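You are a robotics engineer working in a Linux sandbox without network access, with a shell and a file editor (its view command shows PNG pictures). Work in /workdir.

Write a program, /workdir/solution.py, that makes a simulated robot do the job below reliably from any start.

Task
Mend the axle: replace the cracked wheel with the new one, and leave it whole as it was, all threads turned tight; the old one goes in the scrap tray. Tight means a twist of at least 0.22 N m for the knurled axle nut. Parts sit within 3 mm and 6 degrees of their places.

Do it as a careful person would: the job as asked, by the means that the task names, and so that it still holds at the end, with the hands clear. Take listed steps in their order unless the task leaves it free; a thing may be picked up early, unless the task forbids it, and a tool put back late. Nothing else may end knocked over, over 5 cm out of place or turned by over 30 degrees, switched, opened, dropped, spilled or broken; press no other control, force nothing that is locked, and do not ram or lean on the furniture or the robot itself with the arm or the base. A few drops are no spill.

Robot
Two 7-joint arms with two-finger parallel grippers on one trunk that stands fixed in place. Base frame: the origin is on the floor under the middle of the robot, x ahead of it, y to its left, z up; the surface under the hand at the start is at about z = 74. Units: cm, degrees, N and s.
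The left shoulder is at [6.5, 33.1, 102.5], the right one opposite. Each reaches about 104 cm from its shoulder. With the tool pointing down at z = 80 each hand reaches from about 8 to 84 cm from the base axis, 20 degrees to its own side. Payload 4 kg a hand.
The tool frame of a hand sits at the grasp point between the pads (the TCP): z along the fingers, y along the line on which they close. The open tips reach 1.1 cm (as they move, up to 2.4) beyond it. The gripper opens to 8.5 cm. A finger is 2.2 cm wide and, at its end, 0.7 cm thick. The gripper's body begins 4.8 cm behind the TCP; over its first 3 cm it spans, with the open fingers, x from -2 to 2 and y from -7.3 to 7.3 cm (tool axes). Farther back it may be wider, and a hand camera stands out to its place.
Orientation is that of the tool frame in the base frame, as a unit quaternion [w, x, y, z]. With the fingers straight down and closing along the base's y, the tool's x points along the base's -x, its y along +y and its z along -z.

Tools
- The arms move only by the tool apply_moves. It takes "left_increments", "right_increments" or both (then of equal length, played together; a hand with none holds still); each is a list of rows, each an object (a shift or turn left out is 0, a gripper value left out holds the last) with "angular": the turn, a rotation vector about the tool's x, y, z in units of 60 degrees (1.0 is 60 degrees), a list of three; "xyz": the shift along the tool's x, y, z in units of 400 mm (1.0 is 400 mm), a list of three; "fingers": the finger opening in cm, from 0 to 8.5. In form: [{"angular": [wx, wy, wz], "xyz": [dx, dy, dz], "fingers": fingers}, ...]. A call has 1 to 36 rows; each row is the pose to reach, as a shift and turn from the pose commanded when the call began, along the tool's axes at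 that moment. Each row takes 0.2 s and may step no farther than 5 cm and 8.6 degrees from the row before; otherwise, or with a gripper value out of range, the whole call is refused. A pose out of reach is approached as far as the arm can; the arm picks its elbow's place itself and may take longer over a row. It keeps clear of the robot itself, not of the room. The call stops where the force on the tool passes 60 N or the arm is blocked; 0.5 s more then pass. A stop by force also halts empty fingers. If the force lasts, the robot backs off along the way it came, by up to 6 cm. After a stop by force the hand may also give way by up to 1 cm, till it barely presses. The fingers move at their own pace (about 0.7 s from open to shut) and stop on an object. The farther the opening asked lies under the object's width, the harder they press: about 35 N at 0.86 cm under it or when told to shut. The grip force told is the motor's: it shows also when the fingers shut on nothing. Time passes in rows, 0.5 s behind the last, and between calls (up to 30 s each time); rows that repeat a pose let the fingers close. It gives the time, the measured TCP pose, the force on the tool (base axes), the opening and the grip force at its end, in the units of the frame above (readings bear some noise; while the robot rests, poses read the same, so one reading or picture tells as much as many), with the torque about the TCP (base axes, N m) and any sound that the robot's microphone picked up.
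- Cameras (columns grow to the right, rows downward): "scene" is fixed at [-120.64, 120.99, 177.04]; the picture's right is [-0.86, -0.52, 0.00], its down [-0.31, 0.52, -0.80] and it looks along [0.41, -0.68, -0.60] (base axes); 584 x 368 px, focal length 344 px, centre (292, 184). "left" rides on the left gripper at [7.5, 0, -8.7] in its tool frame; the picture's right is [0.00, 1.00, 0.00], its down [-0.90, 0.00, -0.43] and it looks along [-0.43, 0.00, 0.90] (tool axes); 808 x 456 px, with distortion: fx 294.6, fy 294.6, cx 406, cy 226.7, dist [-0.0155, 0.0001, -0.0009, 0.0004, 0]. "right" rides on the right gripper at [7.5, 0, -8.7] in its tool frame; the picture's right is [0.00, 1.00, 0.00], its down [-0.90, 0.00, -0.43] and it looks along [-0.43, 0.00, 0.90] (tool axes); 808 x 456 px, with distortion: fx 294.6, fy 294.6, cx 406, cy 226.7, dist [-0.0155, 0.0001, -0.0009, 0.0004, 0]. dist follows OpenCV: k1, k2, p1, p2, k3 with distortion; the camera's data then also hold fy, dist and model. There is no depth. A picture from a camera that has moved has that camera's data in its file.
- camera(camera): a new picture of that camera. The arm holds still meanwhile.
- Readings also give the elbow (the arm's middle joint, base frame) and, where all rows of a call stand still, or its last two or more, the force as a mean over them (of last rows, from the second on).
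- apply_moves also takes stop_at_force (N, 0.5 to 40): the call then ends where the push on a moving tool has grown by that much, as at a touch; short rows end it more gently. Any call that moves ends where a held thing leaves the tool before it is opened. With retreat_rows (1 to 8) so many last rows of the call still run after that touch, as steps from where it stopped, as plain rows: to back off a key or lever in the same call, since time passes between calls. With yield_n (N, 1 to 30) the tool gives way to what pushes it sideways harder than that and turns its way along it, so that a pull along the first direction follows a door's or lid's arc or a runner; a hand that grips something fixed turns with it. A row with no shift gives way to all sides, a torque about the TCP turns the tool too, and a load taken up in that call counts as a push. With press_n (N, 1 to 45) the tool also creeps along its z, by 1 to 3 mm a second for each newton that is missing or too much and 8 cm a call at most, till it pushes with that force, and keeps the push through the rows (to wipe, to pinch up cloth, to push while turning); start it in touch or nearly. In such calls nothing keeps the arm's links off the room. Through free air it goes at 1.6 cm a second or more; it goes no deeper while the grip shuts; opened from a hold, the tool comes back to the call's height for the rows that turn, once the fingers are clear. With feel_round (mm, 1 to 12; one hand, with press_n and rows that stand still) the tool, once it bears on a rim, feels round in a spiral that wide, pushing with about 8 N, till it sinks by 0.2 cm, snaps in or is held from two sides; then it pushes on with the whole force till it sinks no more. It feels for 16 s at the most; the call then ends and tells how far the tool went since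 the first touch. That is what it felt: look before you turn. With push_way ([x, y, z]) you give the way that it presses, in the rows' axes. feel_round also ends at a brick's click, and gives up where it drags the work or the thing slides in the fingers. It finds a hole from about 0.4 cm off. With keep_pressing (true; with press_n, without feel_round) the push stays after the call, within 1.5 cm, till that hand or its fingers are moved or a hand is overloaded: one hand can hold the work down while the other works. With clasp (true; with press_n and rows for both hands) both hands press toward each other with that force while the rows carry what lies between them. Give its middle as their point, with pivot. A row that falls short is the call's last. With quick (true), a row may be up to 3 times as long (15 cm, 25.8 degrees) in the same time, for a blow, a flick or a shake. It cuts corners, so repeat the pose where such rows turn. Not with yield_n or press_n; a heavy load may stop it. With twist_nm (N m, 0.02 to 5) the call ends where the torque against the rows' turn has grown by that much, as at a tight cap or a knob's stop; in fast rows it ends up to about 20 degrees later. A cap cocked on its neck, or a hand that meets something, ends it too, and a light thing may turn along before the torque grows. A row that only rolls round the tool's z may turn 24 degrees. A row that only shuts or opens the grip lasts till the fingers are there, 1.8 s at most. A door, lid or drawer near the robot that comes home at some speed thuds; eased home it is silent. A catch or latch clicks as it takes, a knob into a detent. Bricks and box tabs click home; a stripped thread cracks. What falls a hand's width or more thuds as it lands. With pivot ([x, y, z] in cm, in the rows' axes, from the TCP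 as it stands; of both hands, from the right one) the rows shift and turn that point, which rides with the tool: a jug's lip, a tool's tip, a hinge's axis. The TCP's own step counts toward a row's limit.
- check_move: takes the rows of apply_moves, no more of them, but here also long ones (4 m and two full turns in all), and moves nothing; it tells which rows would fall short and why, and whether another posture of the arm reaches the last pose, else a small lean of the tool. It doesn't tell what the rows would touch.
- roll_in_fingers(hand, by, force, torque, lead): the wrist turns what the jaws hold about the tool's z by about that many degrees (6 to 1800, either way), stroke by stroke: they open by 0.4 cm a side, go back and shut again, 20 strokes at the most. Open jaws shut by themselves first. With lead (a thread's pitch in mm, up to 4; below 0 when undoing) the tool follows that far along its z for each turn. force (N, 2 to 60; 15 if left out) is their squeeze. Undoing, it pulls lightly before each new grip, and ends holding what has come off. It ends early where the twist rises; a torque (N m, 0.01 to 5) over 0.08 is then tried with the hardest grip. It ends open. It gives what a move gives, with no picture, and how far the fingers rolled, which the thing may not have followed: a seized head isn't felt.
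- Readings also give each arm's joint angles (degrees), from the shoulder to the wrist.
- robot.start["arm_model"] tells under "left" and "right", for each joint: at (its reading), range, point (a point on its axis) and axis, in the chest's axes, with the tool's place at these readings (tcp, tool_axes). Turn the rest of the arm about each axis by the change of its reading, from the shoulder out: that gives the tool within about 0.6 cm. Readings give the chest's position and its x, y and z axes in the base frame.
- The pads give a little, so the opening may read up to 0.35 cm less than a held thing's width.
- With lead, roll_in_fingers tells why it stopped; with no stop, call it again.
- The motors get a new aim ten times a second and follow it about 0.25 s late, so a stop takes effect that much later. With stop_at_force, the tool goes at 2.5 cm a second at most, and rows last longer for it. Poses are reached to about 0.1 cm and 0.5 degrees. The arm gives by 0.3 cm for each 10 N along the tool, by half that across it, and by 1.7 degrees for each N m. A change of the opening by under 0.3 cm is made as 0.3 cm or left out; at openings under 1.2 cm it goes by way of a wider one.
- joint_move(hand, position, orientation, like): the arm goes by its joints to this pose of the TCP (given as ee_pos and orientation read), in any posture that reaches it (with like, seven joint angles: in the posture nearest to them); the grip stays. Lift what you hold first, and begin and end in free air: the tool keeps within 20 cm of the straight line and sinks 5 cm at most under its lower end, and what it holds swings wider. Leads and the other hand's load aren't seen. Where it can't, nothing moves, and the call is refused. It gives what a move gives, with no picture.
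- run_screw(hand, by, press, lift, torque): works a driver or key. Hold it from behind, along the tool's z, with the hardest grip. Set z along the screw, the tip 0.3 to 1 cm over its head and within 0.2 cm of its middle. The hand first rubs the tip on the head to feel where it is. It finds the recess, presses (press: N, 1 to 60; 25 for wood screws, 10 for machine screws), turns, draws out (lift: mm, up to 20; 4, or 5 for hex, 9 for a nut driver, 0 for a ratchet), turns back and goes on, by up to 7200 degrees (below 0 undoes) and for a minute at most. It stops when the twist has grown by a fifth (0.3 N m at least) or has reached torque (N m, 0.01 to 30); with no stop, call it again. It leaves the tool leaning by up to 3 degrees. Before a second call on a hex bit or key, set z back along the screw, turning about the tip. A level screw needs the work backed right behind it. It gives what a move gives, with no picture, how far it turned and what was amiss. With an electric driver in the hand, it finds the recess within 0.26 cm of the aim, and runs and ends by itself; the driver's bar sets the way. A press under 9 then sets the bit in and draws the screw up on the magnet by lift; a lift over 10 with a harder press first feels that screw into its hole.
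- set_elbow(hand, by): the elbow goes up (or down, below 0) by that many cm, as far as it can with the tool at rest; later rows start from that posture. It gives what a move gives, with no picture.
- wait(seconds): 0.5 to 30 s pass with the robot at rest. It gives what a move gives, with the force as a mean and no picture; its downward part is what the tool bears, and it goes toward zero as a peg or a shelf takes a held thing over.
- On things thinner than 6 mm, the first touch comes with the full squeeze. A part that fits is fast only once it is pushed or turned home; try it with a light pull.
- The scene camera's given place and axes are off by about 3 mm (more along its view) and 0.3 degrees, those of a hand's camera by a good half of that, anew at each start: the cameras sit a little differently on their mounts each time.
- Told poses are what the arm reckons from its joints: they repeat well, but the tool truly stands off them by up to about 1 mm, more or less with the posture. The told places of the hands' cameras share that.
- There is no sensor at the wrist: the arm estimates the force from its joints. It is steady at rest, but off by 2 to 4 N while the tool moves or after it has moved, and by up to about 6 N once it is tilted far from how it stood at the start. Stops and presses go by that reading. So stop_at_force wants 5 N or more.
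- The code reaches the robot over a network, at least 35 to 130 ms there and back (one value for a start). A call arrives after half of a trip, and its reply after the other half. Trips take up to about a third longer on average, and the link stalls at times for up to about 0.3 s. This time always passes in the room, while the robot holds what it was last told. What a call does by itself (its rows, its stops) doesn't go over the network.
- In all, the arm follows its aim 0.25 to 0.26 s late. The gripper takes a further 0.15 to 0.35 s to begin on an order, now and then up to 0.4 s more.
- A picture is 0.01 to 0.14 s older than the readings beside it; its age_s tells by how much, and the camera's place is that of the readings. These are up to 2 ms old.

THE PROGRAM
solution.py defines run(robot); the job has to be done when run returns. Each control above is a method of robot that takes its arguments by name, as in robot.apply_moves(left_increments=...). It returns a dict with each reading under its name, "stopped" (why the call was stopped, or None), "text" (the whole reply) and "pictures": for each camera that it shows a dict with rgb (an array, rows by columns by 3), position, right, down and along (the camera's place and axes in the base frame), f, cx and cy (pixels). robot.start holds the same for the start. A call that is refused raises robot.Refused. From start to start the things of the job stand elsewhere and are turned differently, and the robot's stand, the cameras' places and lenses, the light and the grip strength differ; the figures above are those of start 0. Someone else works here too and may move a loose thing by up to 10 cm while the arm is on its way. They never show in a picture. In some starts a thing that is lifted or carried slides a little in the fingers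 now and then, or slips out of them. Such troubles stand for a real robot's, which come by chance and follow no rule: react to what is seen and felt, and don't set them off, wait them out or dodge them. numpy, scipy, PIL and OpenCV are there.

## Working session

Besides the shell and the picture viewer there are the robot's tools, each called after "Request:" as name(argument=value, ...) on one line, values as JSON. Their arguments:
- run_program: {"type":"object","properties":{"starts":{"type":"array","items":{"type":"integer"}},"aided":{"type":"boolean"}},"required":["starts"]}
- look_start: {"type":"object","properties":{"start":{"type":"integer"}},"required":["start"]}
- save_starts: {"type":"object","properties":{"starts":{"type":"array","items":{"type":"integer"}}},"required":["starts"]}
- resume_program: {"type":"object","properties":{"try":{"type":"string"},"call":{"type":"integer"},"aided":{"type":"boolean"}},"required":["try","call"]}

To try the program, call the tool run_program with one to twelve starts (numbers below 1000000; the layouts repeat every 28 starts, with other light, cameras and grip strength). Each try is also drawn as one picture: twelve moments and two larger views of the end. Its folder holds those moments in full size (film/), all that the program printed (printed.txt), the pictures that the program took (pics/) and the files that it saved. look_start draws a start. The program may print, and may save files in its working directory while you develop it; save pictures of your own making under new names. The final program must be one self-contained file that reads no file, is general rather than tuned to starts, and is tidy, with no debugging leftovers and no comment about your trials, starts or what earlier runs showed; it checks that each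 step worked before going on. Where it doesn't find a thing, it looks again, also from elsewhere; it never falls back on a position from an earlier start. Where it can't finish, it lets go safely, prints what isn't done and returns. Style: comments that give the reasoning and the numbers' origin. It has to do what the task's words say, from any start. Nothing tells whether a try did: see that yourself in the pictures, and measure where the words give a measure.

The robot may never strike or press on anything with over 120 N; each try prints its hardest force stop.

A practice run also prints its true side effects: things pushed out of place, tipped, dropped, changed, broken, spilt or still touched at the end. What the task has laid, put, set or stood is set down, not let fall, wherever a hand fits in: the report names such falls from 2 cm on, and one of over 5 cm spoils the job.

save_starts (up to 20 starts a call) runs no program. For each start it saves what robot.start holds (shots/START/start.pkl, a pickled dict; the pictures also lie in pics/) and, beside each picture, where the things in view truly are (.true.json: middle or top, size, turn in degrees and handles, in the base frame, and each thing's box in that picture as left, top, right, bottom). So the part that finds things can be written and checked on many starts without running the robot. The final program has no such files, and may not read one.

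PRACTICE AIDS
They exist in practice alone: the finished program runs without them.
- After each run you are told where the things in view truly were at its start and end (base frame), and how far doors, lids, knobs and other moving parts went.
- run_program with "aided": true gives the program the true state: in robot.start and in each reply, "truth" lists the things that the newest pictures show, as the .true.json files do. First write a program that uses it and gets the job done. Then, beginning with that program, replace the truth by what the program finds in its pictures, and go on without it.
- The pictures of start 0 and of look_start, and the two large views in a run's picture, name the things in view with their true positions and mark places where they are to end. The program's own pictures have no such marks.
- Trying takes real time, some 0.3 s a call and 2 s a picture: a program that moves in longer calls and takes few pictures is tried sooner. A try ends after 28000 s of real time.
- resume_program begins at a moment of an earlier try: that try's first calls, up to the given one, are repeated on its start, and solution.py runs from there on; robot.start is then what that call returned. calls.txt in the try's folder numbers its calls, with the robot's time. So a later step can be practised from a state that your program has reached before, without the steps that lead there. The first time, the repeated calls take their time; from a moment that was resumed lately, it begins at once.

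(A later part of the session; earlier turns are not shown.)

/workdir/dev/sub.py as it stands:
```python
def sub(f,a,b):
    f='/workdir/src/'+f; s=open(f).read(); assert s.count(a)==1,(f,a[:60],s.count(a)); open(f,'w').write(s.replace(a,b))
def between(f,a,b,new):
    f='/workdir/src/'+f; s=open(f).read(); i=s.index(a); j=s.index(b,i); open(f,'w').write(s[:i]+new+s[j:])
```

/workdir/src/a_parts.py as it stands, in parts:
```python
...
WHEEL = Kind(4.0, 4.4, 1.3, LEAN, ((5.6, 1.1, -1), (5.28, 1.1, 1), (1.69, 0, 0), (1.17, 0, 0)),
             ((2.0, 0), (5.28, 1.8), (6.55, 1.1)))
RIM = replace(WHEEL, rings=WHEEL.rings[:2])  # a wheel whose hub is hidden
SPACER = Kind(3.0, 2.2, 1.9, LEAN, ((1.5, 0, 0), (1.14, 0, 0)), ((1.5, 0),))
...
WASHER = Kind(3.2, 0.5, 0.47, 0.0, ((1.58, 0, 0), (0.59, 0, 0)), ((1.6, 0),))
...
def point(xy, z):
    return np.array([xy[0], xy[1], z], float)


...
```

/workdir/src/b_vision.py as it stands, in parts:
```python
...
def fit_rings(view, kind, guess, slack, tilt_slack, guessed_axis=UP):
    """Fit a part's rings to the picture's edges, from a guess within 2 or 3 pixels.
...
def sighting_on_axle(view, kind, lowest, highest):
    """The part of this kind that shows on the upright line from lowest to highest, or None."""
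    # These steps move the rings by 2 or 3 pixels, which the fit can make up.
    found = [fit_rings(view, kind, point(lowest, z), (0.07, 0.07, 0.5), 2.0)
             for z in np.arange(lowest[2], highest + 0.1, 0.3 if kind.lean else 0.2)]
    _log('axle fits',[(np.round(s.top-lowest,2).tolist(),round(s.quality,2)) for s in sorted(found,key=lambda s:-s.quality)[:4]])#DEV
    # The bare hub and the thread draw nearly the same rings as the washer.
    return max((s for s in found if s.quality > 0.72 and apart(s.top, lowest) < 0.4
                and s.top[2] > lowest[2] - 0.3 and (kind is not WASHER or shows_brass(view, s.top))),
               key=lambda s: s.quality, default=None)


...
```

```bash
cd /workdir && cat src/c_hand.py; cat build.sh
```

```text
# ---------------------------------------------------------------- moving

REST = (44, 52, 108)  # of the left TCP, out of the other arm's way
EASY_POSTURE = (0, 20, 0, 90, 0, 70, 0)  # elbow up and wrist straight


class Setback(Exception):
    """A step went wrong in a way that a fresh look and another try may mend."""


class Slip(Setback):
    """The held part has left the fingers."""


class Halt(Exception):
    """The job can't go on."""


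def attitude(azimuth, lean=0.0, roll=0.0):
    """Tool axes: fingers down and leaning toward azimuth, with the camera on that side."""
    return turn("z", azimuth) @ turn("y", -lean) @ np.diag([1.0, -1.0, -1.0]) @ turn("z", roll)


def rotation_between(axes, other):
    """The rotation vector from one attitude to another, in the first one's axes."""
    return np.degrees(Rotation.from_matrix(axes.T @ other).as_rotvec())


def row(shift=(0, 0, 0), swing=(0, 0, 0), **fingers):
    """A row of apply_moves from cm and degrees."""
    return {"xyz": [float(s) / 40 for s in shift],
            "angular": [float(s) / 60 for s in swing], **fingers}


def hand_shape(opening):
    """Points that fill the hand, in the tool frame.

    The boxes are read off the other hand's pictures of it, with 1.5 mm added at the
    fingers and 5 mm behind them.
    """
    pad = opening / 2
    boxes = (((-1.25, 1.25), (pad - 0.15, pad + 0.9), (1.0, TIP_REACH)),  # finger tip
             ((-1.25, 1.25), (pad - 0.15, pad + 1.35), (-2.0, 1.0)),  # finger
             ((-2.4, 2.4), (pad, pad + 3.6), (-4.5, -2.0)),  # knuckle
             ((-2.4, 2.4), (0.0, 7.3), (-9.0, -4.5)),  # palm
             ((-5.8, 10.5), (0.0, 2.5), (-12.0, -7.9)),  # camera, and the box opposite
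             ((-4.2, 4.2), (0.0, 4.2), (-20.0, -9.0)),  # wrist
             ((4.2, 8.3), (0.0, 5.0), (-17.0, -13.0)))  # module on the wrist
    half = np.array([corner for box in boxes for corner in product(
        *(np.linspace(low, high, int(high - low) + 2) for low, high in box))])
    return np.vstack([half, half * (1, -1, 1)])


class Hand:
    """One arm, its latest readings, and how a part sits or is to sit in its fingers."""

    def __init__(self, robot, side):
        self.robot = robot
        self.side = side
        self.shoulder = SHOULDER[side]
        self.outward = 1 if side == "left" else -1
        # The camera's true place less its told one, in tool axes: upright, and leaning.
        self.trim = [np.zeros(3), np.zeros(3)]
        self.holding = False
        self.wound = True  # its joints may be near their stops
        self.knocks = 0
        self.expect(WHEEL)
        self.read(robot.start)

    def expect(self, kind):
        """Assume the usual hold of this kind: the pads' lowest point on its axis."""
        self.kind = kind
        self.lean = kind.lean  # at which the part is upright
        self.balked = None  # where it has touched too early on its way down
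        self.gap = kind.width + 1.6  # passes the part by 8 mm a side
        lowest = np.array([-PAD_HALF_WIDTH if kind.lean else 0.0, 0.0, TIP_REACH])
        self.hold = lowest + kind.bite * attitude(0, kind.lean).T @ UP  # its top, in tool axes

    @property
    def top(self):
        """The middle of the held part's top."""
        return self.position + self.axes @ self.hold

    @property
    def leaning(self):
        return self.lean > LEAN / 2

    def read(self, reply):
        def reading(name):
            return np.array(reply[f"{self.side}_{name}"], float)

        self.position = reading("ee_pos")
        self.axes = Rotation.from_quat(np.roll(reading("orientation"), -1)).as_matrix()
        self.opening = float(reading("gripper_width"))
        self.torque = reading("torque")
        self.stopped = reply.get("stopped")

    def play(self, rows, **options):
        self.read(self.robot.apply_moves(**{f"{self.side}_increments": rows}, **options))
        if self.holding and self.opening < self.kind.width - 0.5:
            self.holding = False
            raise Slip("it slipped out of the fingers")

    def look(self):
        picture = self.robot.camera(camera=self.side)["pictures"][self.side]
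        return View(picture, self.axes, self.opening, self.trim[int(self.leaning)])

    def facing(self, place, roll=0.0):
        """The attitude for work at a place, which holds the part as upright as it can."""
        # A leaning hand in line with its forearm locks the wrist, so it points a little
        # aside: more where the elbow would fold up, and not at all near full reach.
        aside = np.interp(apart(place, self.shoulder), [40, 50, 80, 88], [40, 20, 20, 0])
        azimuth = azimuth_of(place[:2] - self.shoulder[:2]) + self.outward * aside * self.leaning
        return attitude(azimuth, np.clip(self.lean, *LEAN_RANGE), roll)

    def overreach(self, position, axes):
        """How far a pose lies too far out or in, as a level vector."""
        wrist = position - HAND_LENGTH * axes[:, 2] - self.shoulder
        room = np.sqrt(np.maximum(np.square(ARM_LENGTH) - wrist[2] ** 2, 0.0))
        out = np.hypot(*wrist[:2])
        return unit(point(wrist, 0)) * (out - np.clip(out, *room))

    def aloft(self, position, axes):
        """The TCP's place for travel over a position, drawn in where that is out of reach."""
        if self.holding:
            axis = axes @ attitude(0, self.lean).T @ UP
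            middle = axes @ self.hold - axis * self.kind.height / 2
            hang = max(self.kind.stand(tilt_of(axis)) - middle[2], TIP_REACH)
        else:
            hang = TIP_REACH + THREAD_LENGTH  # a loose nut may sit on the axle's tip
        position = point(position, CRUISE + hang)
        return position - self.overreach(position, axes)

    def reaches(self, poses):
        """Whether the arm can go through these poses in turn."""
        rows = [row(self.axes.T @ (position - self.position), rotation_between(self.axes, axes))
                for position, axes in poses]
        return "fall short" not in self.robot.check_move(**{f"{self.side}_increments": rows})["text"]

    def go(self, position, axes=None, **fingers):
        """Through free air in a straight line, easing in and out."""
        shift = self.axes.T @ (position - self.position)
        swing = np.zeros(3) if axes is None else rotation_between(self.axes, axes)
        # The eased path peaks at 1.5 times its mean speed; a row may be 5 cm and 8.6 degrees.
        count = int(1.5 * max(np.linalg.norm(shift) / 4.8, np.linalg.norm(swing) / 8.3)) + 2
        times = np.arange(1, count + 1) / count
        self.play([row(shift * s, swing * s, **fingers) for s in times ** 2 * (3 - 2 * times)])
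        if self.stopped:
            self.knocks += 1
            raise (Setback if self.knocks < 3 else Halt)(f"the {self.side} arm was {self.stopped}")
        if np.linalg.norm(position - self.position) > 1.0:
            self.wound = True
            raise Setback(f"the {self.side} arm doesn't reach there")

    def rest(self):
        """Withdraw to the side, in a posture with all joints far from their stops."""
        place, axes = np.array(REST) * (1, self.outward, 1), attitude(25 * self.outward)
        if apart(self.position, place) < 2 and not self.wound:
            return
        # A move by the joints may sink 5 cm on its way.
        above = self.aloft(self.position, self.axes) + 6 * UP
        with suppress(Setback):
            if self.position[2] < above[2]:
                self.rise()
                self.go(above - self.overreach(above, self.axes))
        for _ in range(2):
            try:
                self.read(self.robot.joint_move(
                    hand=self.side, position=list(place), like=list(EASY_POSTURE),
                    orientation=list(np.roll(Rotation.from_matrix(axes).as_quat(), 1))))
                break
            except self.robot.Refused:
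                _log('refused')#DEV
                # Out there the joints have more room to unwind.
                self.go(place, axes)
        self.wound = False

    def bring(self, top, axes=None):
        """Like go, for the held part's top."""
        self.go(top - (self.axes if axes is None else axes) @ self.hold, axes)

    def rise(self):
        above = self.aloft(self.position, self.axes)
        if self.position[2] < above[2] - 0.5:
            self.go(above)

    def settle(self, top):
        """Take out the millimetre by which the joints' friction leaves a move short."""
        for _ in range(2):
            if np.linalg.norm(top - self.top) < 0.06:
                return
            self.play([row(self.axes.T @ (top - self.top))] * 2)

    def feel_to(self, top, force=6.0, step=0.4):
        """Bring the held part's top there slowly, or till it touches. Gives the way left."""
        touches = 0
        for _ in range(6):
            way = self.axes.T @ (top - self.top)
            length = np.linalg.norm(way)
            count = min(int(length / step) + 1, MAX_ROWS)
            self.play([row(way * k / count) for k in range(1, count + 1)], stop_at_force=force)
            left = float(np.linalg.norm(top - self.top))
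            # The force reading wanders by some newtons on the way: a real touch repeats.
            touches = touches + 1 if length - left < 0.3 else 1
            if not self.stopped or left < 0.5 or touches == 2:
                break
        return left

    def roll(self, degrees, fingers, lead=0.0):
        """Set the fingers, then roll the wrist and advance by lead."""
        # Faster than 65 degrees a second, the whole arm swings to help the wrist.
        count = int(np.ceil(abs(degrees) / 13))
        self.play([row(fingers=fingers)]
                  + [row((0, 0, lead * k / count), (0, 0, degrees * k / count))
                     for k in range(1, count + 1)])
        if self.stopped:
            raise Setback(f"the wrist was {self.stopped}")

    def shut(self):
        self.play([row(fingers=0.0)])

    def release(self):
        self.holding = False
        self.play([row(fingers=self.gap)])

    def gauge(self, view):
        """Measure how the part sits in the fingers, since it may have slid or pivoted."""
        # Only a wheel is large enough to tell its distance and tilt well.
        slack, tilt_slack = (0.5, 5.0) if self.kind is WHEEL else (0.1, 2.0)
        found = sightings(view, self.kind, self.top, 1.5, (0.0, -0.5), slack, tilt_slack)
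        _log('gauge',np.round(self.top,2),[(np.round(s.top,2).tolist(),round(s.quality,2),round(tilt_of(s.axis),1)) for s in found])#DEV
        if not found:
            raise Setback("it doesn't show in the fingers as it should")
        # Of those that look alike, the likelier has moved less, and down rather than aside.
        seen = max(found, key=lambda s: s.quality - np.abs(s.top - self.top) @ (0.4, 0.4, 0.15))
        self.hold = self.axes.T @ (seen.top - self.position)
        x, _, z = self.axes.T @ seen.axis
        self.lean = float(np.degrees(np.arctan2(x, -z)))
        if abs(self.lean - self.kind.lean) > 7.0:
            raise Setback("it has tipped in the fingers")
#!/bin/bash
# ./build.sh dev|final
cd /workdir
if [ "$1" = dev ]; then cat src/a_parts.py src/b_vision.py src/c_hand.py src/d_job.py $2 dev/harness.py > solution.py
else cat src/a_parts.py src/b_vision.py src/c_hand.py src/d_job.py | grep -v '#DEV' > solution.py; fi
python3 -m py_compile solution.py && wc -l solution.py
```

```bash
cd /workdir && sed -n 1,400p src/d_job.py
```

```text
# ---------------------------------------------------------------- the job

# Places of the left TCP for a wide view, mirrored for the right one.
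LOOKOUTS = ((42, 25, 112), (52, 18, 116), (36, 38, 112), (34, 18, 122))
STROKE = 110.0  # the wrist rolls this far to either side before the elbow has to swing
HOVER = 5.0  # over the bench, this clears a wheel that someone may have moved there
DRAG_GAP = 1.2  # the finger tips then bear on either side of the washer's hole
DRAG_LENGTH = 7.0  # from the stack's foot to where an upright hand clears the wheels


@dataclass(eq=False)
class Part:
    name: str
    kind: Kind
    seat: float  # height of its top when it sits on the axle
    top: np.ndarray  # where it was last seen or left
    axis: np.ndarray = field(default_factory=UP.copy)  # out of its top
    astray: bool = False  # it may be anywhere near top
    tried: list = field(default_factory=list)  # attitudes that failed since it was last held

    @property
    def middle(self):
        return self.top - self.axis * self.kind.height / 2

    @property
    def leeway(self):
        """How far over its seat it may seem to be: all but the nut slide home by themselves."""
        return 0.3 if self.kind is NUT else 0.9

    @property
    def close(self):
        """The camera's distance for a close look at it."""
        return 20 + 2 * self.kind.radius

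    @property
    def faces(self):
        """What it may look like from above."""
        if self.kind is SPACER:
            return SPACER, SPACER_BORE
        return (NUT, NUT_UNDERSIDE) if self.kind is NUT and self.astray else (self.kind,)


class Job:
    def __init__(self, robot):
        self.left, self.right = Hand(robot, "left"), Hand(robot, "right")
        self.working = self.left
        self.axle = self.tray = self.spare = self.view = self.moving = None
        self.stack = []
        self.tight = False
        self.to_do = ["take off what sits on the cracked wheel", "scrap the cracked wheel",
                      "fit the new wheel", "build up the stack", "make sure that the nut is tight"]

    # ------------------------------------------------------------ the bench

    def nearest_hand(self, place):
        return min((self.left, self.right), key=lambda hand: apart(hand.shoulder, place))

    def on_axle(self, part):
        return apart(part.top, self.axle) < 0.1 and tilt_of(part.axis) < 6

    def over_axle(self, kind):
        return point(self.axle, CRUISE + kind.height)

    def others(self, part):
        return [other for other in (*self.stack, self.spare) if other is not part]

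    def leaflet(self, points):
        """Height of the leaflet, a steep tent that begins 17 cm or more behind the axle."""
        x, y = np.moveaxis(points[..., :2] - self.axle, -1, 0)
        return np.clip(2.6 * (x - 17), 0, 27) * (y > -7)

    def on_bench(self, points):
        """Which points lie over the part of the bench that belongs to this job."""
        # The bench ends 42 cm before the axle and 55 cm to its right; a rack with other
        # rings begins 48 cm to its left.
        offsets = points[..., :2] - self.axle
        return np.all((offsets > (-42, -55)) & (offsets < (40, 46.5)), -1) & (self.leaflet(points) < 3)

    def relief(self, points, without=None):
        """Height of the bench, or of what is known to stand on it, under these points."""
        heights = BENCH + self.leaflet(points)
        beyond = self.tray.beyond(points)
        heights = np.select([beyond < -1, beyond < 0.3], [TRAY_FLOOR, TRAY_RIM], heights)
        for part in self.others(without):
            if part.astray:
                continue
            radius = np.linalg.norm(points[..., :2] - part.middle[:2], axis=-1)
            summit = part.middle[2] + part.kind.stand(tilt_of(part.axis))
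            heights = np.maximum(heights, np.select(
                [radius < outer for outer, _ in part.kind.steps],
                [summit - depth for _, depth in part.kind.steps], BENCH))
        radius = np.linalg.norm(points[..., :2] - self.axle, axis=-1)
        return np.maximum(heights, np.select([radius < THREAD_RADIUS + 0.3, radius < SHAFT_RADIUS],
                                             [AXLE_TIP, SHAFT_TOP]))

    def intrusion(self, shape, position, axes, without=None):
        """How much higher the hand would have to be to clear all that."""
        points = position + shape @ axes.T
        return float(np.max(self.relief(points, without) - points[:, 2]))

    def handy(self, hand, part):
        """Whether a part lies so that this hand can take it in the usual way."""
        if self.on_axle(part):
            return True
        hand.expect(part.kind)
        axes = hand.facing(part.top)
        position = part.top - axes @ hand.hold
        return (tilt_of(part.axis) < 6 and part.top[2] < TRAY_FLOOR + part.kind.height + 0.6
                and len(part.tried) < 2
                and not hand.overreach(position, axes).any()
                and self.intrusion(hand_shape(hand.gap), position, axes, part) < 0.15)

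    def parked(self, part):
        return (apart(part.top, self.axle) > 14 and part.top[2] < BENCH + part.kind.height + 0.3
                and self.handy(self.nearest_hand(self.axle), part))

    def scrapped(self, part):
        return (self.tray.beyond(part.top) < 0.7 - WHEEL.radius and tilt_of(part.axis) < 6
                and part.top[2] < TRAY_FLOOR + WHEEL.height + 0.6)

    def seated(self, part):
        return self.on_axle(part) and part.top[2] < part.seat + part.leeway

    def free_place(self, hand, part):
        """A place on the bare bench before the axle, with room for the hand round it."""
        x, y = np.meshgrid(np.arange(-32.0, -5.0), np.arange(-30.0, 31.0))
        places = self.axle + np.stack([x.ravel(), y.ravel()], 1)

        def distance(place):
            return np.linalg.norm(places - place[:2], axis=1)

        def crowding(place, room):
            return np.maximum(0.0, room - distance(place))

        # A leaning hand has its wrist 19 cm nearer to the shoulder than an upright one, so
        # the upright parts go close by. Neither arm should reach far across the trunk.
        shoulder = hand.shoulder
        nearest, farthest = (47, 68) if part.kind.lean else (33, 42)
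        if abs(hand.lean - part.kind.lean) > 10:
            nearest, farthest = 47, 56
        across = hand.outward * (shoulder[1] - places[:, 1]) - (places[:, 0] - shoulder[0])
        cost = (0.2 * distance(self.axle) + 2 * crowding(shoulder, nearest)
                + np.maximum(0.0, distance(shoulder) - farthest) + 0.5 * np.maximum(0.0, across))
        # Fingers need 5 cm beside a part, the hand's body 13 cm beside the stack.
        gaps = [self.tray.beyond(places), distance(self.axle) - WHEEL.radius - 8 + part.kind.radius / 2]
        gaps += [distance(other.top) - other.kind.radius for other in self.others(part)]
        if hand.balked is not None:
            gaps.append(distance(hand.balked) - WHEEL.radius)
        for gap in gaps:
            cost += np.interp(gap - part.kind.radius, [-25, 5, 10], [300, 2, 0])
        return places[np.argmin(cost)]

    # ------------------------------------------------------------ getting about

    def travel(self, hand, top, axes=None):
        """Bring the hand's hold to top, or as near above it as is clear."""
        (self.right if hand is self.left else self.left).rest()
        self.working = hand
        axes = hand.facing(top) if axes is None else axes
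        fingers = {} if hand.holding else {"fingers": hand.gap}
        goal = top - axes @ hand.hold
        goal[2] += max(0.0, self.intrusion(hand_shape(hand.gap), goal, axes) + 0.5)
        swing = np.linalg.norm(rotation_between(hand.axes, axes))
        if apart(hand.position, goal) > 3 or (swing > 18 and not hand.holding):
            hand.rise()
            if swing > 130:
                # The shortest turn might lead the wrist round the back, where it has a stop.
                midway = hand.facing(hand.position)
                hand.go(hand.aloft(hand.position, midway), midway)
            above = hand.aloft(goal, axes)
            if goal[2] < above[2] - 1:
                hand.go(above, axes, **fingers)
        if np.linalg.norm(goal - hand.position) > 0.2 or swing > 2:
            hand.go(goal, axes, **fingers)

    def look_at(self, part, target, side, depth, unlike=None):
        """A picture of a target from as near to one side as the arm can get.

        With unlike, the eye is 25 degrees or more off that of this other view.
        """
        hand = self.nearest_hand(target)
        hand.expect(WHEEL)
        shape, poses = hand_shape(hand.gap), []
        # The picture is so wide that a target near its border is seen 42 degrees from aside.
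        for lean, aside, border in product((0, 20, LEAN, LEAN_RANGE[1]), (-60, -25, 25, 60),
                                           np.linspace(-0.9, 0.9, 5)):
            axes = attitude(azimuth_of(target - hand.shoulder) + aside, lean)
            eye = target - depth * axes @ (CLEAR_SIGHT + (0, border, 0))
            position, back = eye - axes @ CAMERA_MOUNT, unit(eye - target)
            beyond = hand.overreach(position, axes)
            useless = (not self.in_sight(eye, target, part)
                       or (unlike is not None and back @ unit(unlike.origin - target) > 0.9))
            cost = ((lean + abs(aside)) / 300 - 3 * back @ unit(side) + np.linalg.norm(beyond)
                    + 5 * useless + max(0.0, self.intrusion(shape, position - 3 * UP, axes, part)))
            poses.append((cost, position - beyond, axes))
        _, position, axes = min(poses, key=lambda pose: pose[0])
        if hand.wound:
            hand.rest()
        # Any place near the one aimed at does for a picture.
        with suppress(Setback):
            self.travel(hand, position + axes @ hand.hold, axes)
        return hand.look()

    # ------------------------------------------------------------ finding things

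    def survey(self):
        """Find the axle, the spare and the tray."""
        for hand in (self.left, self.right):
            hand.rest()
        seats = COLLAR + np.cumsum([kind.height for _, kind in STACK])
        stacks, wheels, trays = [], [], []
        for lookout in LOOKOUTS:
            for hand in (self.left, self.right):
                hand.go(np.array(lookout) * (1, hand.outward, 1), attitude(0, LEAN))
                view = hand.look()
                ahead = np.array([62.0, 12.0 * hand.outward])
                stacks += sightings(view, RIM, point(ahead, seats[-3]), 40, slack=0.3, count=6)
                wheels += sightings(view, WHEEL, point(ahead, BENCH + WHEEL.height), 40, count=6)
            trays.append(find_tray(view, ahead, 40))  # in the right hand's picture
            _log('survey',[(np.round(s.top,1).tolist(),round(s.quality,2)) for s in sorted(stacks,key=lambda s:-s.quality)+wheels],trays[-1])#DEV
            if not stacks:
                continue
            self.axle = max(stacks, key=lambda s: s.quality).top[:2]
            self.tray = next((tray for tray in trays if tray and self.on_bench(tray.middle)), None)
            # The stack's lowest wheel looks much like one on the bench.
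            loose = [s for s in wheels if apart(s.top, self.axle) > 11 and self.on_bench(s.top)]
            if loose and self.tray:
                break
        else:
            raise Halt("the axle, the spare wheel or the tray isn't to be seen")
        self.stack = [Part(name, kind, seat, point(self.axle, seat))
                      for (name, kind), seat in zip(STACK, seats)]
        spare = max(loose, key=lambda s: s.quality)
        self.spare = Part("new wheel", WHEEL, np.nan, spare.top)

    def sight_top_wheel(self, hand, roll=0.0):
        """The top wheel as the hand's camera sees it from close above, and the hand's axes."""
        for lift in (0.0, 2.0, 4.0):
            self.travel(hand, self.over_axle(hand.kind) + lift * UP, hand.facing(self.axle, roll))
            seen = sightings(hand.look(), RIM, point(self.axle, self.stack[-3].seat), 3, slack=1.0)
            _log('sight',[(np.round(s.top,2).tolist(),round(s.quality,2)) for s in seen])#DEV
            if seen:
                return seen[0].top, hand.axes
        raise Halt("the top wheel doesn't show from close by")

    def calibrate(self):
        """Fix the axle's place, and how far each camera sits off its told place.

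        An error of the camera's place rolls with the wrist and the axle doesn't, so
        three views with different rolls tell the two apart.
        """
        near = self.nearest_hand(self.axle)
        leaning = {}
        for hand in sorted((self.left, self.right), key=lambda hand: hand is near):
            leaning[hand] = self.sight_top_wheel(hand)
            self.axle = leaning[hand][0][:2]
        near.expect(NUT)
        views = [self.sight_top_wheel(near, roll) for roll in (-STROKE, 0.0, STROKE)]
        height = self.stack[-3].seat
        terms = np.vstack([np.hstack([np.eye(3)[:, :2], -axes]) for _, axes in views])
        values = np.concatenate([top - height * UP for top, _ in views])
        solved = np.linalg.lstsq(terms, values, rcond=None)[0]
        _log('calib',solved.round(3),(terms@solved-values).round(2))#DEV
        self.axle = solved[:2]
        for hand, (top, axes) in leaning.items():
            hand.trim = [axes.T @ (point(self.axle, height) - top)] * 2
            _log('trim',hand.side,hand.trim[1].round(2))#DEV
        near.trim[0] = solved[2:]
        for part in self.stack:
            part.top = point(self.axle, part.seat)

    def look_on_axle(self, hand, part):
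        """Whether a part shows on the axle, at its seat or above."""
        hand.expect(part.kind)
        above = self.over_axle(part.kind)
        if part.kind is SPACER:
            # From straight above it looks like the hub that it stands on.
            above -= 9 * unit(point(above - hand.shoulder, 0))
        self.travel(hand, above)
        self.view = hand.look()
        seen = sighting_on_axle(self.view, part.kind, point(self.axle, part.seat),
                                AXLE_TIP + part.kind.height)
        _log('on axle',part.name,seen and (seen.top.round(2),round(seen.quality,2),round(tilt_of(seen.axis),1)))#DEV
        if seen:
            part.top, part.axis, part.astray = point(self.axle, seen.top[2]), UP, False
            if self.seated(part):
                part.top[2] = part.seat
        return seen is not None

    def unclaimed(self, part, points):
        """Which of these points lie over the bench, and not on another part or its hub."""
        free = self.on_bench(points)
        for other in self.others(part):
            offsets = points - other.top
            free &= ((np.linalg.norm(offsets[..., :2], axis=-1) > other.kind.width / 2 + 0.7)
                     | (offsets[..., 2] > 4))
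        return free

    def in_sight(self, eye, points, part):
        """Which points aren't hidden from an eye by the other things."""
        rays = [points + share * (eye - points) for share in np.arange(0.05, 0.7, 0.05)]
        return np.all([self.relief(ray, part) < ray[..., 2] for ray in rays], 0)

    def flat_sightings(self, view, part, reach):
        """Where a part may be lying flat near its last place, best first."""
        slack, tilt_slack = (0.5, 4.0) if part.kind is WHEEL else (0.05, 0.5)
        floor = TRAY_FLOOR if self.tray.beyond(part.top) < 0 else BENCH
        found = [seen for kind in part.faces for seen in sightings(
            view, kind, point(part.top, floor + kind.height), reach, (0.0,), slack, tilt_slack, 6)]
        _log('flat',part.name,[(np.round(s.top,2).tolist(),round(s.quality,2),round(tilt_of(s.axis),1)) for s in found])#DEV
        # Chance edges reach 0.7, which is enough only just where the part was left.
        return sorted((s for s in found if self.unclaimed(part, s.top)
                       and s.quality > (0.6 if apart(s.top, part.top) < 1 else 0.75)),
                      key=lambda s: -s.quality)

    def tumbled_sightings(self, views, part, centre, reach, count):
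        """Where a fallen part may be in any attitude: on the bench, a wheel or the axle's tip."""
        kind, view = part.kind, views[0]
        step = max(1.5 * (view.origin[2] - centre[2]) / view.picture["f"], 0.05 * kind.radius)
        floor = view.plan(centre, reach, step)[0].reshape(-1, 3)
        floor[:, 2] = self.relief(floor, part)
        hung = floor[np.linalg.norm(floor[:, :2] - self.axle, axis=1) < 0.2 * kind.radius + 0.4]
        floor = floor[self.unclaimed(part, floor)
                      & self.in_sight(view.origin, floor + kind.height / 2 * UP, part)]
        if kind.lean:
            # A wide bore can hang askew on the thread, with the part's edge at any height.
            floor = np.vstack([floor] + [hung * (1, 1, 0) + z * UP for z in
                                         np.arange(SHAFT_TOP - kind.radius / 2, AXLE_TIP, 0.6)])
        floor = floor[view.shows(floor + kind.height / 2 * UP)]
        found = tumbled_candidates(views, kind, floor, count) if len(floor) else []
        return [seen for seen in found if self.unclaimed(part, seen.top)]

    def rings_near(self, part, guess, first):
        """The part near a guess as this view and a second one agree on its rings, or None.

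        One picture wouldn't do, since it shows a ring the same at either of two tilts.
        """
        found = []
        for near, kind in product(self.tumbled_sightings([first], part, guess, 3, 6), part.faces):
            seen = fit_rings(first, kind, near.top, (2.0, 2.0, 0.4), 10.0, near.axis)
            # Seen nearly edge-on, rings fit any straight edge.
            if (seen.quality > 0.65 and seen.axis @ unit(first.origin - seen.top) > 0.5
                    and self.unclaimed(part, seen.top)):
                found.append((kind, seen))
        _log('confirm',guess.round(1),'eye',unit(first.origin-guess).round(2),'->',[(np.round(s.top,2).tolist(),s.axis.round(2).tolist(),round(s.quality,2)) for _,s in sorted(found,key=lambda s:-s[1].quality)[:3]])#DEV
        if not found:
            return None
        _, best = max(found, key=lambda pair: pair[1].quality)
        views = (self.look_at(part, best.top, best.axis, part.close, unlike=first), first)
        best = max((agreement(views, kind, seen, 0.3, 3.0) for kind, seen in found),
                   key=lambda s: s.quality)
        # Most things come to lie flat, so that is believed where it fits nearly as well.
        middle = best.top - best.axis * part.kind.height / 2
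        level = Sighting(point(middle, self.relief(middle, part) + part.kind.height), UP, 0.0)
        level = max((agreement(views, kind, level, 0.02, 0.1) for kind in part.faces),
                    key=lambda s: s.quality)
        _log('agreed',best.top.round(2),best.axis.round(2),round(best.quality,2),'level',level.top.round(2),round(level.quality,2))#DEV
        if level.quality > best.quality - 0.08:
            best = level
        if best.quality < 0.72 or not self.unclaimed(part, best.top):
            return None
        return right_way_up(views, part.kind, best)

    def confirm(self, part, guess):
        """The part as close looks show it near a guess, or None."""
        views = []
        # A wheel leans little; a part on its side shows its rings to one of two oblique looks.
        for side in (UP if part.kind is WHEEL else guess.axis, heading(135) + UP, heading(-135) + UP):
            views.append(self.look_at(part, guess.top, side, part.close))
            seen = self.rings_near(part, guess.top, views[-1])
            if seen:
                return seen
        if part.kind is WHEEL:
            return None
        # Where small rings are dim or partly hidden, the outline in all three views has to do.
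        found = self.tumbled_sightings(views, part, guess.top, 3, 4)
        _log('joint',[(np.round(s.top,2).tolist(),s.axis.round(2).tolist(),round(s.quality,2)) for s in found])#DEV
        # Chance edges reach 0.12, and the shaft's shoulder 0.21.
        return right_way_up(views, part.kind, found[0]) if found and found[0].quality > 0.25 else None

    def search(self, part):
        """Look for a part from high above its last place, then from around it."""
        last = point(part.top, BENCH)
        part.astray = True
        if apart(last, self.axle) < 12 and self.look_on_axle(self.nearest_hand(self.axle), part):
            return
        refuted = []
        for offset in ((0, 0), (-16, 0), (0, 18), (0, -18), (16, 0), (-14, 22), (-14, -22)):
            view = self.look_at(part, point(last[:2] + offset, BENCH), UP, 44)
            for tumbled in (False, True):
                guesses = (self.tumbled_sightings([view], part, last, 32, 8) if tumbled
                           else self.flat_sightings(view, part, 32))
                _log('guesses',[(np.round(s.top,1).tolist(),s.axis.round(1).tolist(),round(s.quality,2)) for s in guesses])#DEV
                for guess in guesses:
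                    # A good match gets a second chance.
                    chances = sum(guess.quality > level for level in (0.3, 0.7))
                    if sum(apart(guess.top, top) < max(2, part.kind.radius) for top in refuted) < chances:
                        seen = self.confirm(part, guess)
```

```bash
cd /workdir && sed -n 400,770p src/d_job.py; cat dev/harness.py; cat dev/b.sh
```

```text
                        seen = self.confirm(part, guess)
                        if seen:
                            part.top, part.axis, part.astray = seen.top, seen.axis, False
                            return
                        refuted.append(guess.top)
                        break
        raise Halt(f"the {part.name} isn't to be seen")

    def locate(self, hand, part):
        """Hover over a part with open fingers. Tells whether it shows about where it was."""
        if self.on_axle(part):
            return self.look_on_axle(hand, part)
        hand.expect(part.kind)
        for _ in range(3):
            self.travel(hand, part.top + HOVER * UP)
            self.view = hand.look()
            found = self.flat_sightings(self.view, part, 12)
            if not found:
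                break
            moved = apart(found[0].top, part.top)
            part.top, part.axis = found[0].top, found[0].axis
            if moved < 1.5:
                return True
        part.tried.append(hand.axes)
        return False

    # ------------------------------------------------------------ handling parts

    def grip(self, hand, part):
        """Lower the open fingers round a part and shut them."""
        top = part.top.copy()
        for _ in range(3):
            if hand.feel_to(top, 8.0, 0.5) > 0.5:
                raise Setback("something is in the fingers' way")
            hand.settle(top)
            hand.shut()
            error = hand.opening - part.kind.width
            if abs(error) < 0.3:
                hand.holding = True
                part.tried.clear()
                return
            hand.release()
            if part.kind is not WASHER:
                break
            # The washer is 5 mm thin: too wide is the hub under it, too narrow is above it.
            top[2] += 0.12 * np.sign(error)
        raise Setback("the fingers missed it")

    def take(self, hand, part):
        """Take a part that the hand has just looked at, and lift it off the axle if it is on it."""
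        if not self.on_axle(part):
            self.grip(hand, part)
            return
        self.travel(hand, self.over_axle(part.kind), hand.facing(self.axle, STROKE * (part.kind is NUT)))
        self.grip(hand, part)
        if part.kind is NUT:
            self.undo_nut(hand, part)
        elif hand.feel_to(point(hand.top, CRUISE + part.kind.height), 15.0, 0.5) > 1.0:
            raise Setback("it jams on the axle")

    def set_down(self, hand, part, floor):
        """Lower the held part straight onto a floor and let go of it."""
        # Aiming 2 mm low makes sure of the touch.
        early = hand.feel_to(point(hand.top, floor + part.kind.height - 0.2), step=0.4)
        # An early touch at a second place only means that the part has slid down in the fingers.
        if early > 1.2 and hand.balked is None:
            hand.balked = hand.top
            raise Setback("it touches too early")
        part.top, part.axis = point(hand.top, floor + part.kind.height), UP
        # Half a turn takes two steps; after the first the part lies on its side.
        part.astray = abs(hand.lean - np.clip(hand.lean, *LEAN_RANGE)) > 60
        hand.release()

    def park(self, hand, part):
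        self.travel(hand, point(self.free_place(hand, part), BENCH + HOVER + part.kind.height))
        self.set_down(hand, part, BENCH)

    def odd_grips(self, hand, part):
        """Ways to take a part that lies badly: cost, TCP, axes, opening, upright lean and end."""
        kind = part.kind
        # A spacer or a washer has no top; a wheel is taken by the end that shows.
        ends = (part.axis,) if kind in (NUT, WHEEL) else (part.axis, -part.axis)
        deepest = part.middle + (kind.height / 2 - kind.bite) * (part.axis if kind is WHEEL else UP)
        # The pads' corners ride over a flat washer, and a wheel's rim is in the hand's way.
        least, most = ((-5, LEAN + 5) if kind is WHEEL else
                       (-8, 8) if kind is WASHER and tilt_of(part.axis) < 40 else (-360, 360))
        for play, aside, end in product((1.6, 0.8), range(-105, 106, 15), ends):
            shape = hand_shape(kind.width + play)
            azimuth = azimuth_of(part.top - hand.shoulder) + aside
            # The pads square up a part that is a little askew between them.
            askew = np.degrees(np.arcsin(abs(heading(azimuth + 90) @ end)))
            slope = np.degrees(np.arctan2(end @ heading(azimuth), end[2]))
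            for lean in (*LEAN_RANGE, 0, 20, LEAN, np.clip(-slope, *LEAN_RANGE)):
                axes, upright = attitude(azimuth, lean), lean + slope
                if askew > 20 or not least < upright < most:
                    continue
                unrighted = abs(upright - np.clip(upright, *LEAN_RANGE))
                repeats = sum(np.linalg.norm(rotation_between(axes, old)) < 25 for old in part.tried)
                for along in np.linspace(-1.0, 1.0, 5):
                    position = deepest - axes @ (along, 0.0, TIP_REACH)
                    lift = max(0.0, self.intrusion(shape, position, axes, part))
                    if lift < 0.45 * kind.bite and not hand.overreach(position, axes).any():
                        cost = (3 * lift / kind.bite + abs(along + upright / 50) + (1.6 - play)
                                + abs(aside) / 60 + abs(lean) / 100 + askew / 8 + unrighted / 10
                                + 3 * repeats)
                        yield cost, position + lift * UP, axes, kind.width + play, upright, end

    def drags(self, hand, part):
        """Ways to pull a part into the open with the finger tips: cost, TCP, axes and way."""
        shape, summit = hand_shape(DRAG_GAP), part.middle[2] + part.kind.stand(tilt_of(part.axis))

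        def clutter(way):
            ground = [circle(part.middle + share * way, UP, radius, 0.0)
                      for share in (0.4, 1.0) for radius in (1.5, 4.0, 8.0)]
            return self.relief(np.array(ground), part).mean() + 0.03 * way[0]

        way = min((DRAG_LENGTH * heading(azimuth) for azimuth in range(0, 360, 15)), key=clutter)
        # A flat part follows best when it is pulled by its leading side.
        touch = point(part.middle + unit(way) * 0.9 * (tilt_of(part.axis) < 30), summit)
        for aside, lean in product(range(-105, 106, 15), (0, 20, LEAN, LEAN_RANGE[1])):
            axes = attitude(azimuth_of(part.top - hand.shoulder) + aside, lean)
            position = touch - axes @ (-PAD_HALF_WIDTH * (lean > 0), 0.0, TIP_REACH)
            if all(self.intrusion(shape, position + share * way, axes, part) < 0.1
                   and not hand.overreach(position + share * way, axes).any() for share in (0, 0.5, 1)):
                yield lean / 50 + abs(aside) / 60 - unit(way) @ axes[:, 2], position, axes, way

    def drag(self, hand, part, position, axes, way):
        hand.gap, hand.hold = DRAG_GAP, np.zeros(3)
        self.travel(hand, position + HOVER * UP, axes)
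        part.astray = True
        if hand.feel_to(position - 0.2 * UP) > 0.8:
            raise Setback("something is in the fingers' way")
        # 8 N is just clear of the force reading's error.
        hand.play([row(axes.T @ way * k / 24) for k in range(1, 25)],
                  press_n=8, push_way=list(axes.T @ -UP))
        part.top = part.top + way
        hand.go(hand.position + HOVER * UP)

    def lay_out(self, hand, part, position, axes, gap, lean, end):
        """Take a part with an odd grip, and lay it down in the open."""
        part.top, part.axis = part.middle + end * part.kind.height / 2, end
        hand.hold, hand.gap, hand.lean = axes.T @ (part.top - position), gap, lean
        self.travel(hand, part.top + HOVER * UP, axes)
        part.astray = True
        self.grip(hand, part)
        if hand.feel_to(hand.top + HOVER * UP, 15.0, 0.5) > 1.0:
            raise Setback("it is caught under something")
        self.park(hand, part)

    def retrieve(self, part):
        """Bring a part from where the usual grip won't do to a better place."""
        hands = sorted((self.left, self.right), key=lambda hand: apart(hand.shoulder, part.top))
        means = [(self.odd_grips, self.lay_out)]
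        if part.middle[2] < BENCH + part.kind.radius + 0.5:
            means.insert(len(part.tried) < 3, (self.drags, self.drag))
        for (plans, carry_out), hand in product(means, hands):
            hand.expect(part.kind)
            for cost, position, axes, *more in sorted(plans(hand, part), key=lambda p: p[0])[:40]:
                waiting = point(part.top[:2] - (10, 0), max(CRUISE, part.top[2] + 2) + HOVER)
                self.travel(hand, waiting)
                if hand.reaches([(hand.aloft(position, axes), axes), (position, axes)]):
                    _log(carry_out.__name__,hand.side,round(cost,2),position.round(2),axes[:,2].round(2),axes[:,1].round(2),more)#DEV
                    carry_out(hand, part, position, axes, *more)
                    hand.rest()
                    return
        raise Halt(f"neither hand can get at the {part.name}")

    def scrap(self, hand, part):
        """Set the held wheel down in the tray."""
        # Sideways first and then ahead, since the leaflet stands behind the axle.
        corner = (min(self.axle[0], self.tray.middle[0]), self.tray.middle[1])
        self.travel(hand, point(corner, BENCH + HOVER + WHEEL.height))
        # Just over the rim, the tray shows all round the wheel. Where it doesn't, the hand
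        # draws back and up to see more of the bench.
        low, misses = TRAY_RIM + WHEEL.height + 1.5, 0
        for _ in range(6):
            top = point(self.tray.middle, low) + misses * np.array([-5.0, 0.0, 4.0])
            hand.bring(top, hand.facing(top))
            view = hand.look()
            hand.gauge(view)
            tray = find_tray(view, self.tray.middle, 14 + 4 * misses, cover=hand.top)
            _log('tray',tray)#DEV
            if tray is None or not self.on_bench(tray.middle):
                misses += 1
                continue
            self.tray, misses = tray, 0
            if np.linalg.norm(point(tray.middle, low) - top) < 3:
                hand.bring(point(tray.middle, low), hand.facing(tray.middle))
                self.set_down(hand, part, TRAY_FLOOR)
                return
        raise Halt("the tray isn't to be seen")

    def thread_on(self, hand, part):
        """Slide the held part down the axle onto its seat, or the nut onto the thread's start."""
        kind = part.kind
        rest = part.seat + (THREAD_LENGTH if kind is NUT else 0.0)
        above = point(self.axle, AXLE_TIP + kind.height + 0.6)
        self.travel(hand, self.over_axle(kind))
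        for _ in range(3):
            hand.gauge(hand.look())
            hand.bring(above, hand.facing(self.axle))
            hand.settle(above)
            hand.feel_to(point(hand.top, rest - 0.2), step=0.4 if kind.lean else 0.2)
            if hand.top[2] > rest + part.leeway:
                hand.play([row()] * 2, press_n=8, feel_round=3, push_way=list(hand.axes.T @ -UP))
                hand.feel_to(point(hand.top, rest - 0.2), step=0.3)
            if hand.top[2] < rest + part.leeway:
                part.top, part.axis = point(self.axle, rest), UP
                return
            hand.feel_to(point(hand.top, CRUISE + kind.height), 15.0)
        raise Setback("it doesn't go onto the axle")

    def mount(self, hand, part):
        self.thread_on(hand, part)
        if part.kind is NUT:
            self.tighten_nut(hand, part)
        hand.release()

    def let_go(self, part):
        """After a setback: end with empty fingers, clear of everything."""
        hand = self.working
        if hand.holding and apart(hand.top, self.axle) < 0.7 and hand.top[2] < AXLE_TIP + part.kind.height:
            hand.feel_to(point(hand.top, part.seat))
            part.top, part.axis = point(self.axle, hand.top[2]), UP
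        elif hand.holding:
            if hand.wound:
                hand.rest()
            self.park(hand, part)
        hand.release()
        hand.rise()

    def move(self, hand, part, deliver, arrived):
        """Take a part and deliver it, until a look shows that it has arrived."""
        self.moving, upset = part, False
        # Two rounds do when all goes well; a fall costs up to five more.
        for _ in range(20):
            try:
                if upset:
                    self.let_go(part)
                    upset = False
                if hand.wound:
                    hand.rest()
                hovering = not part.astray and self.handy(hand, part) and self.locate(hand, part)
                if not hovering:
                    self.search(part)
                    self.working.rest()
                if arrived(part):
                    return
                if not self.handy(hand, part):
                    self.retrieve(part)
                elif hovering:
                    self.take(hand, part)
                    deliver(hand, part)
            except Setback as setback:
                print(f"{part.name}: {setback}")
                upset = True
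                if isinstance(setback, Slip):
                    part.top, part.astray = self.working.top, True
                else:
                    part.tried.append(self.working.axes)
        raise Halt(f"the {part.name} couldn't be put in its place")

    # ------------------------------------------------------------ the nut

    def undo_nut(self, hand, nut):
        """Unscrew the gripped nut and lift it off the axle."""
        self.tight = False
        to_rise = nut.seat + THREAD_LENGTH - nut.top[2]
        lead = PITCH * 2 * STROKE / 360
        # Its height is known to a millimetre only, so the pulls begin one stroke late.
        for stroke in range(int(to_rise / lead) + 6):
            hand.holding = False
            if stroke:
                hand.roll(2 * STROKE, fingers=hand.gap - 0.6)
            hand.roll(-2 * STROKE, fingers=0.0, lead=-lead if stroke * lead < to_rise else 0.0)
            hand.holding = stroke * lead > to_rise
            if hand.holding and hand.feel_to(point(hand.top, CRUISE + NUT.height), 8.0, 0.15) < 0.5:
                return
        hand.holding = False
        raise Setback("it doesn't come off the thread")

    def twist(self, hand):
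        """The torque that the nut bears while the hardest grip slips round it."""
        # One reading is off by 0.1 N m, and after a fast turn the pads have already relaxed.
        # So this is the median of many short nudges, less that with open fingers.
        medians = []
        for fingers in (0.0, hand.gap):
            hand.play([row(fingers=fingers)])
            torques = []
            for _ in range(7):
                hand.play([row(swing=(0, 0, 3))])
                torques.append(hand.torque[2])
            medians.append(np.median(torques[1:]))
        hand.roll(-42.0, hand.gap)
        return float(medians[0] - medians[1])

    def tighten_nut(self, hand, nut):
        """Screw the nut down from the thread's start and turn it tight."""
        hand.holding = False
        lead = PITCH * 2 * STROKE / 360
        hand.roll(STROKE, fingers=0.0, lead=lead / 2)
        hand.release()
        top = nut.top - lead / 2 * UP
        hand.expect(NUT)
        hand.settle(top)
        for stroke in range(int(THREAD_LENGTH / lead) + 1):
            hand.roll(-2 * STROKE, fingers=hand.gap - 0.6)
            hand.roll(2 * STROKE, fingers=0.0, lead=lead if top[2] - stroke * lead > nut.seat else 0.0)
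        hand.roll(-STROKE, fingers=hand.gap - 0.6)
        for _ in range(4):
            twist = self.twist(hand)
            print(f"nut: twist {twist:.2f} N m")
            self.tight = twist >= TIGHT
            if self.tight:
                return
            hand.roll(-STROKE, fingers=hand.gap - 0.6)
            hand.roll(2 * STROKE, fingers=0.0)
            hand.roll(-STROKE, fingers=hand.gap - 0.6)

    # ------------------------------------------------------------ all in order

    def mend(self):
        self.survey()
        self.calibrate()
        near = self.nearest_hand(self.axle)
        removed = []
        for part in self.stack[:1:-1]:
            if part.kind is WHEEL and self.locate(near, part) and wear(self.view, part.top) > 0:
                break
            self.move(near, part, self.park, self.parked)
            removed.append(part)
        else:
            raise Halt("neither of the wheels within reach looks cracked")
        self.to_do.pop(0)
        self.move(self.right, part, self.scrap, self.scrapped)
        self.to_do.pop(0)
        self.spare.seat = part.seat
        self.move(self.left, self.spare, self.mount, self.seated)
        self.to_do.pop(0)
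        for part in reversed(removed):
            self.move(near, part, self.mount, self.seated)
        self.to_do.pop(0)
        if not self.tight:
            raise Halt(f"the nut is down, but its twist reads under {TIGHT} N m")


def run(robot):
    job = Job(robot)
    trouble = (Halt, Setback, robot.Refused)
    try:
        job.mend()
        print("The axle is mended.")
    except trouble as reason:
        print(f"Stopped, since {reason}. Not done: {'; '.join(job.to_do)}.")
    for _ in range(3):
        try:
            if job.working.holding:
                job.let_go(job.moving)
            for hand in (job.left, job.right):
                hand.rest()
            return
        except trouble as reason:
            print(f"The hands aren't clear yet, since {reason}.")

# ---- development harness
import time as _time, pickle as _pickle, traceback as _tb
class _Guard(BaseException): pass
class _Proxy:
    def __init__(s,r):
        s.r=r; s.start=r.start; s.Refused=r.Refused; s.n=0; s.t0=_time.time(); s.last=r.start
    def __getattr__(s,name):
        f=getattr(s.r,name)
        def call(**kw):
            s.n+=1
            if s.n>900: raise _Guard('call guard')
            rep=f(**kw); s.last=rep
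            if name=='camera':
                p=dict(rep['pictures'][kw['camera']]); p['rgb']=cv2.imencode('.png',np.asarray(p['rgb'],np.uint8))[1]
                _pickle.dump((p,rep.get('truth')),open('v%03d.pkl'%s.n,'wb'))
            if name=='camera': _log('  #%d pic %s'%(s.n,kw['camera']),_tr(rep))
            elif name in('apply_moves','wait','joint_move'):
                h='left' if 'left_increments' in kw else 'right' if 'right_increments' in kw else kw.get('hand') or s.h
                s.h=h
                rows=kw.get(h+'_increments',[])
                opts={k:v for k,v in kw.items() if 'increments' not in k and k not in('position','orientation','like')}
                _log('  #%d t%.0f %s n%d %s'%(s.n,rep['clock'],h[0],len(rows),opts or ''),rep[h+'_ee_pos'],'F',rep[h+'_ft_force'],'T',rep[h+'_torque'],'w',rep[h+'_gripper_width'],'g',rep[h+'_grip_force'],'J',[int(j) for j in rep[h+'_joint angles']],'STOP '+rep['stopped'] if rep['stopped'] else '',*_extra(rep),'@@',_tr(rep))
            return rep
        return call
_LOG=[]
def _log(*a): _LOG.append(' '.join(str(x) for x in a))
_print=print
def print(*a): _log(*a); _print(*a)
def _extra(rep):
    return [l for l in rep['text'].split('\n') if l and not l.startswith(('left','right','chest','clock','truth','stopped in'))]
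def _tr(rep):
    return ' | '.join('%s %s t%s'%(o['name'].split()[-1] if 'cracked' not in o['name'] else 'CR',o.get('centre',o.get('top')),o.get('tilt')) for o in rep.get('truth',[]) if any(k in o['name'] for k in('nut','washer','spacer','wheel','tray')))
_run=run
def run(robot):
    p=_Proxy(robot)
    try: _run(p)
    except BaseException:
        print(_tb.format_exc())
    _print('calls',p.n,'real %.0f'%(_time.time()-p.t0))
    open('log.txt','w').write('\n'.join(_LOG)+'\n')
#!/bin/bash
# notes only (no moves); pictures as numbers
grep -vE '^  #[0-9]+ t' $1/log.txt | sed -E 's/^  (#[0-9]+ pic [a-z]+).*/\1/' | sed 's/np.float64//g; s/np.float32//g; s/array//g' | awk '/^#/{p=$1;next}{print p" "$0;p=""}' | cut -c1-${W:-200}
```

```bash
cd /workdir && cat > /tmp/e1.py <<'EOF'
import sys; sys.path.insert(0,'dev')
from sub import sub
sub('src/b_vision.py','''    # These steps move the rings by 2 or 3 pixels, which the fit can make up.
    found = [fit_rings(view, kind, point(lowest, z), (0.07, 0.07, 0.5), 2.0)
''','''    face = RIM if kind is WHEEL else kind  # the shaft hides a part of the hub
    # These steps move the rings by 2 or 3 pixels, which the fit can make up.
    found = [fit_rings(view, face, point(lowest, z), (0.07, 0.07, 0.5), 2.0)
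''')
sub('src/b_vision.py','''    # The bare hub and the thread draw nearly the same rings as the washer.
    return max((s for s in found if s.quality > 0.72 and apart''','''    # The rest of the stack matches a spacer's rings up to 0.58 and the nut's up to 0.67.
    # The bare hub and the thread draw the same rings as the washer, so its colour has to tell.
    least = {SPACER: 0.68, WASHER: 0.6}.get(kind, 0.72)
    return max((s for s in found if s.quality > least and apart''')
EOF
python3 /tmp/e1.py && ./build.sh dev
```

```text
Traceback (most recent call last):
  File "/tmp/e1.py", line 3, in <module>
    sub('src/b_vision.py','''    # These steps move the rings by 2 or 3 pixels, which the fit can make up.
    ~~~^^^^^^^^^^^^^^^^^^^^^^^^^^^^^^^^^^^^^^^^^^^^^^^^^^^^^^^^^^^^^^^^^^^^^^^^^^^^^^^^^^^^^^^^^^^^^^^^^^^
  File "/workdir/dev/sub.py", line 2, in sub
    f='/workdir/src/'+f; s=open(f).read(); assert s.count(a)==1,(f,a[:60],s.count(a)); open(f,'w').write(s.replace(a,b))
                           ~~~~^^^
FileNotFoundError: [Errno 2] No such file or directory: '/workdir/src/src/b_vision.py'
```

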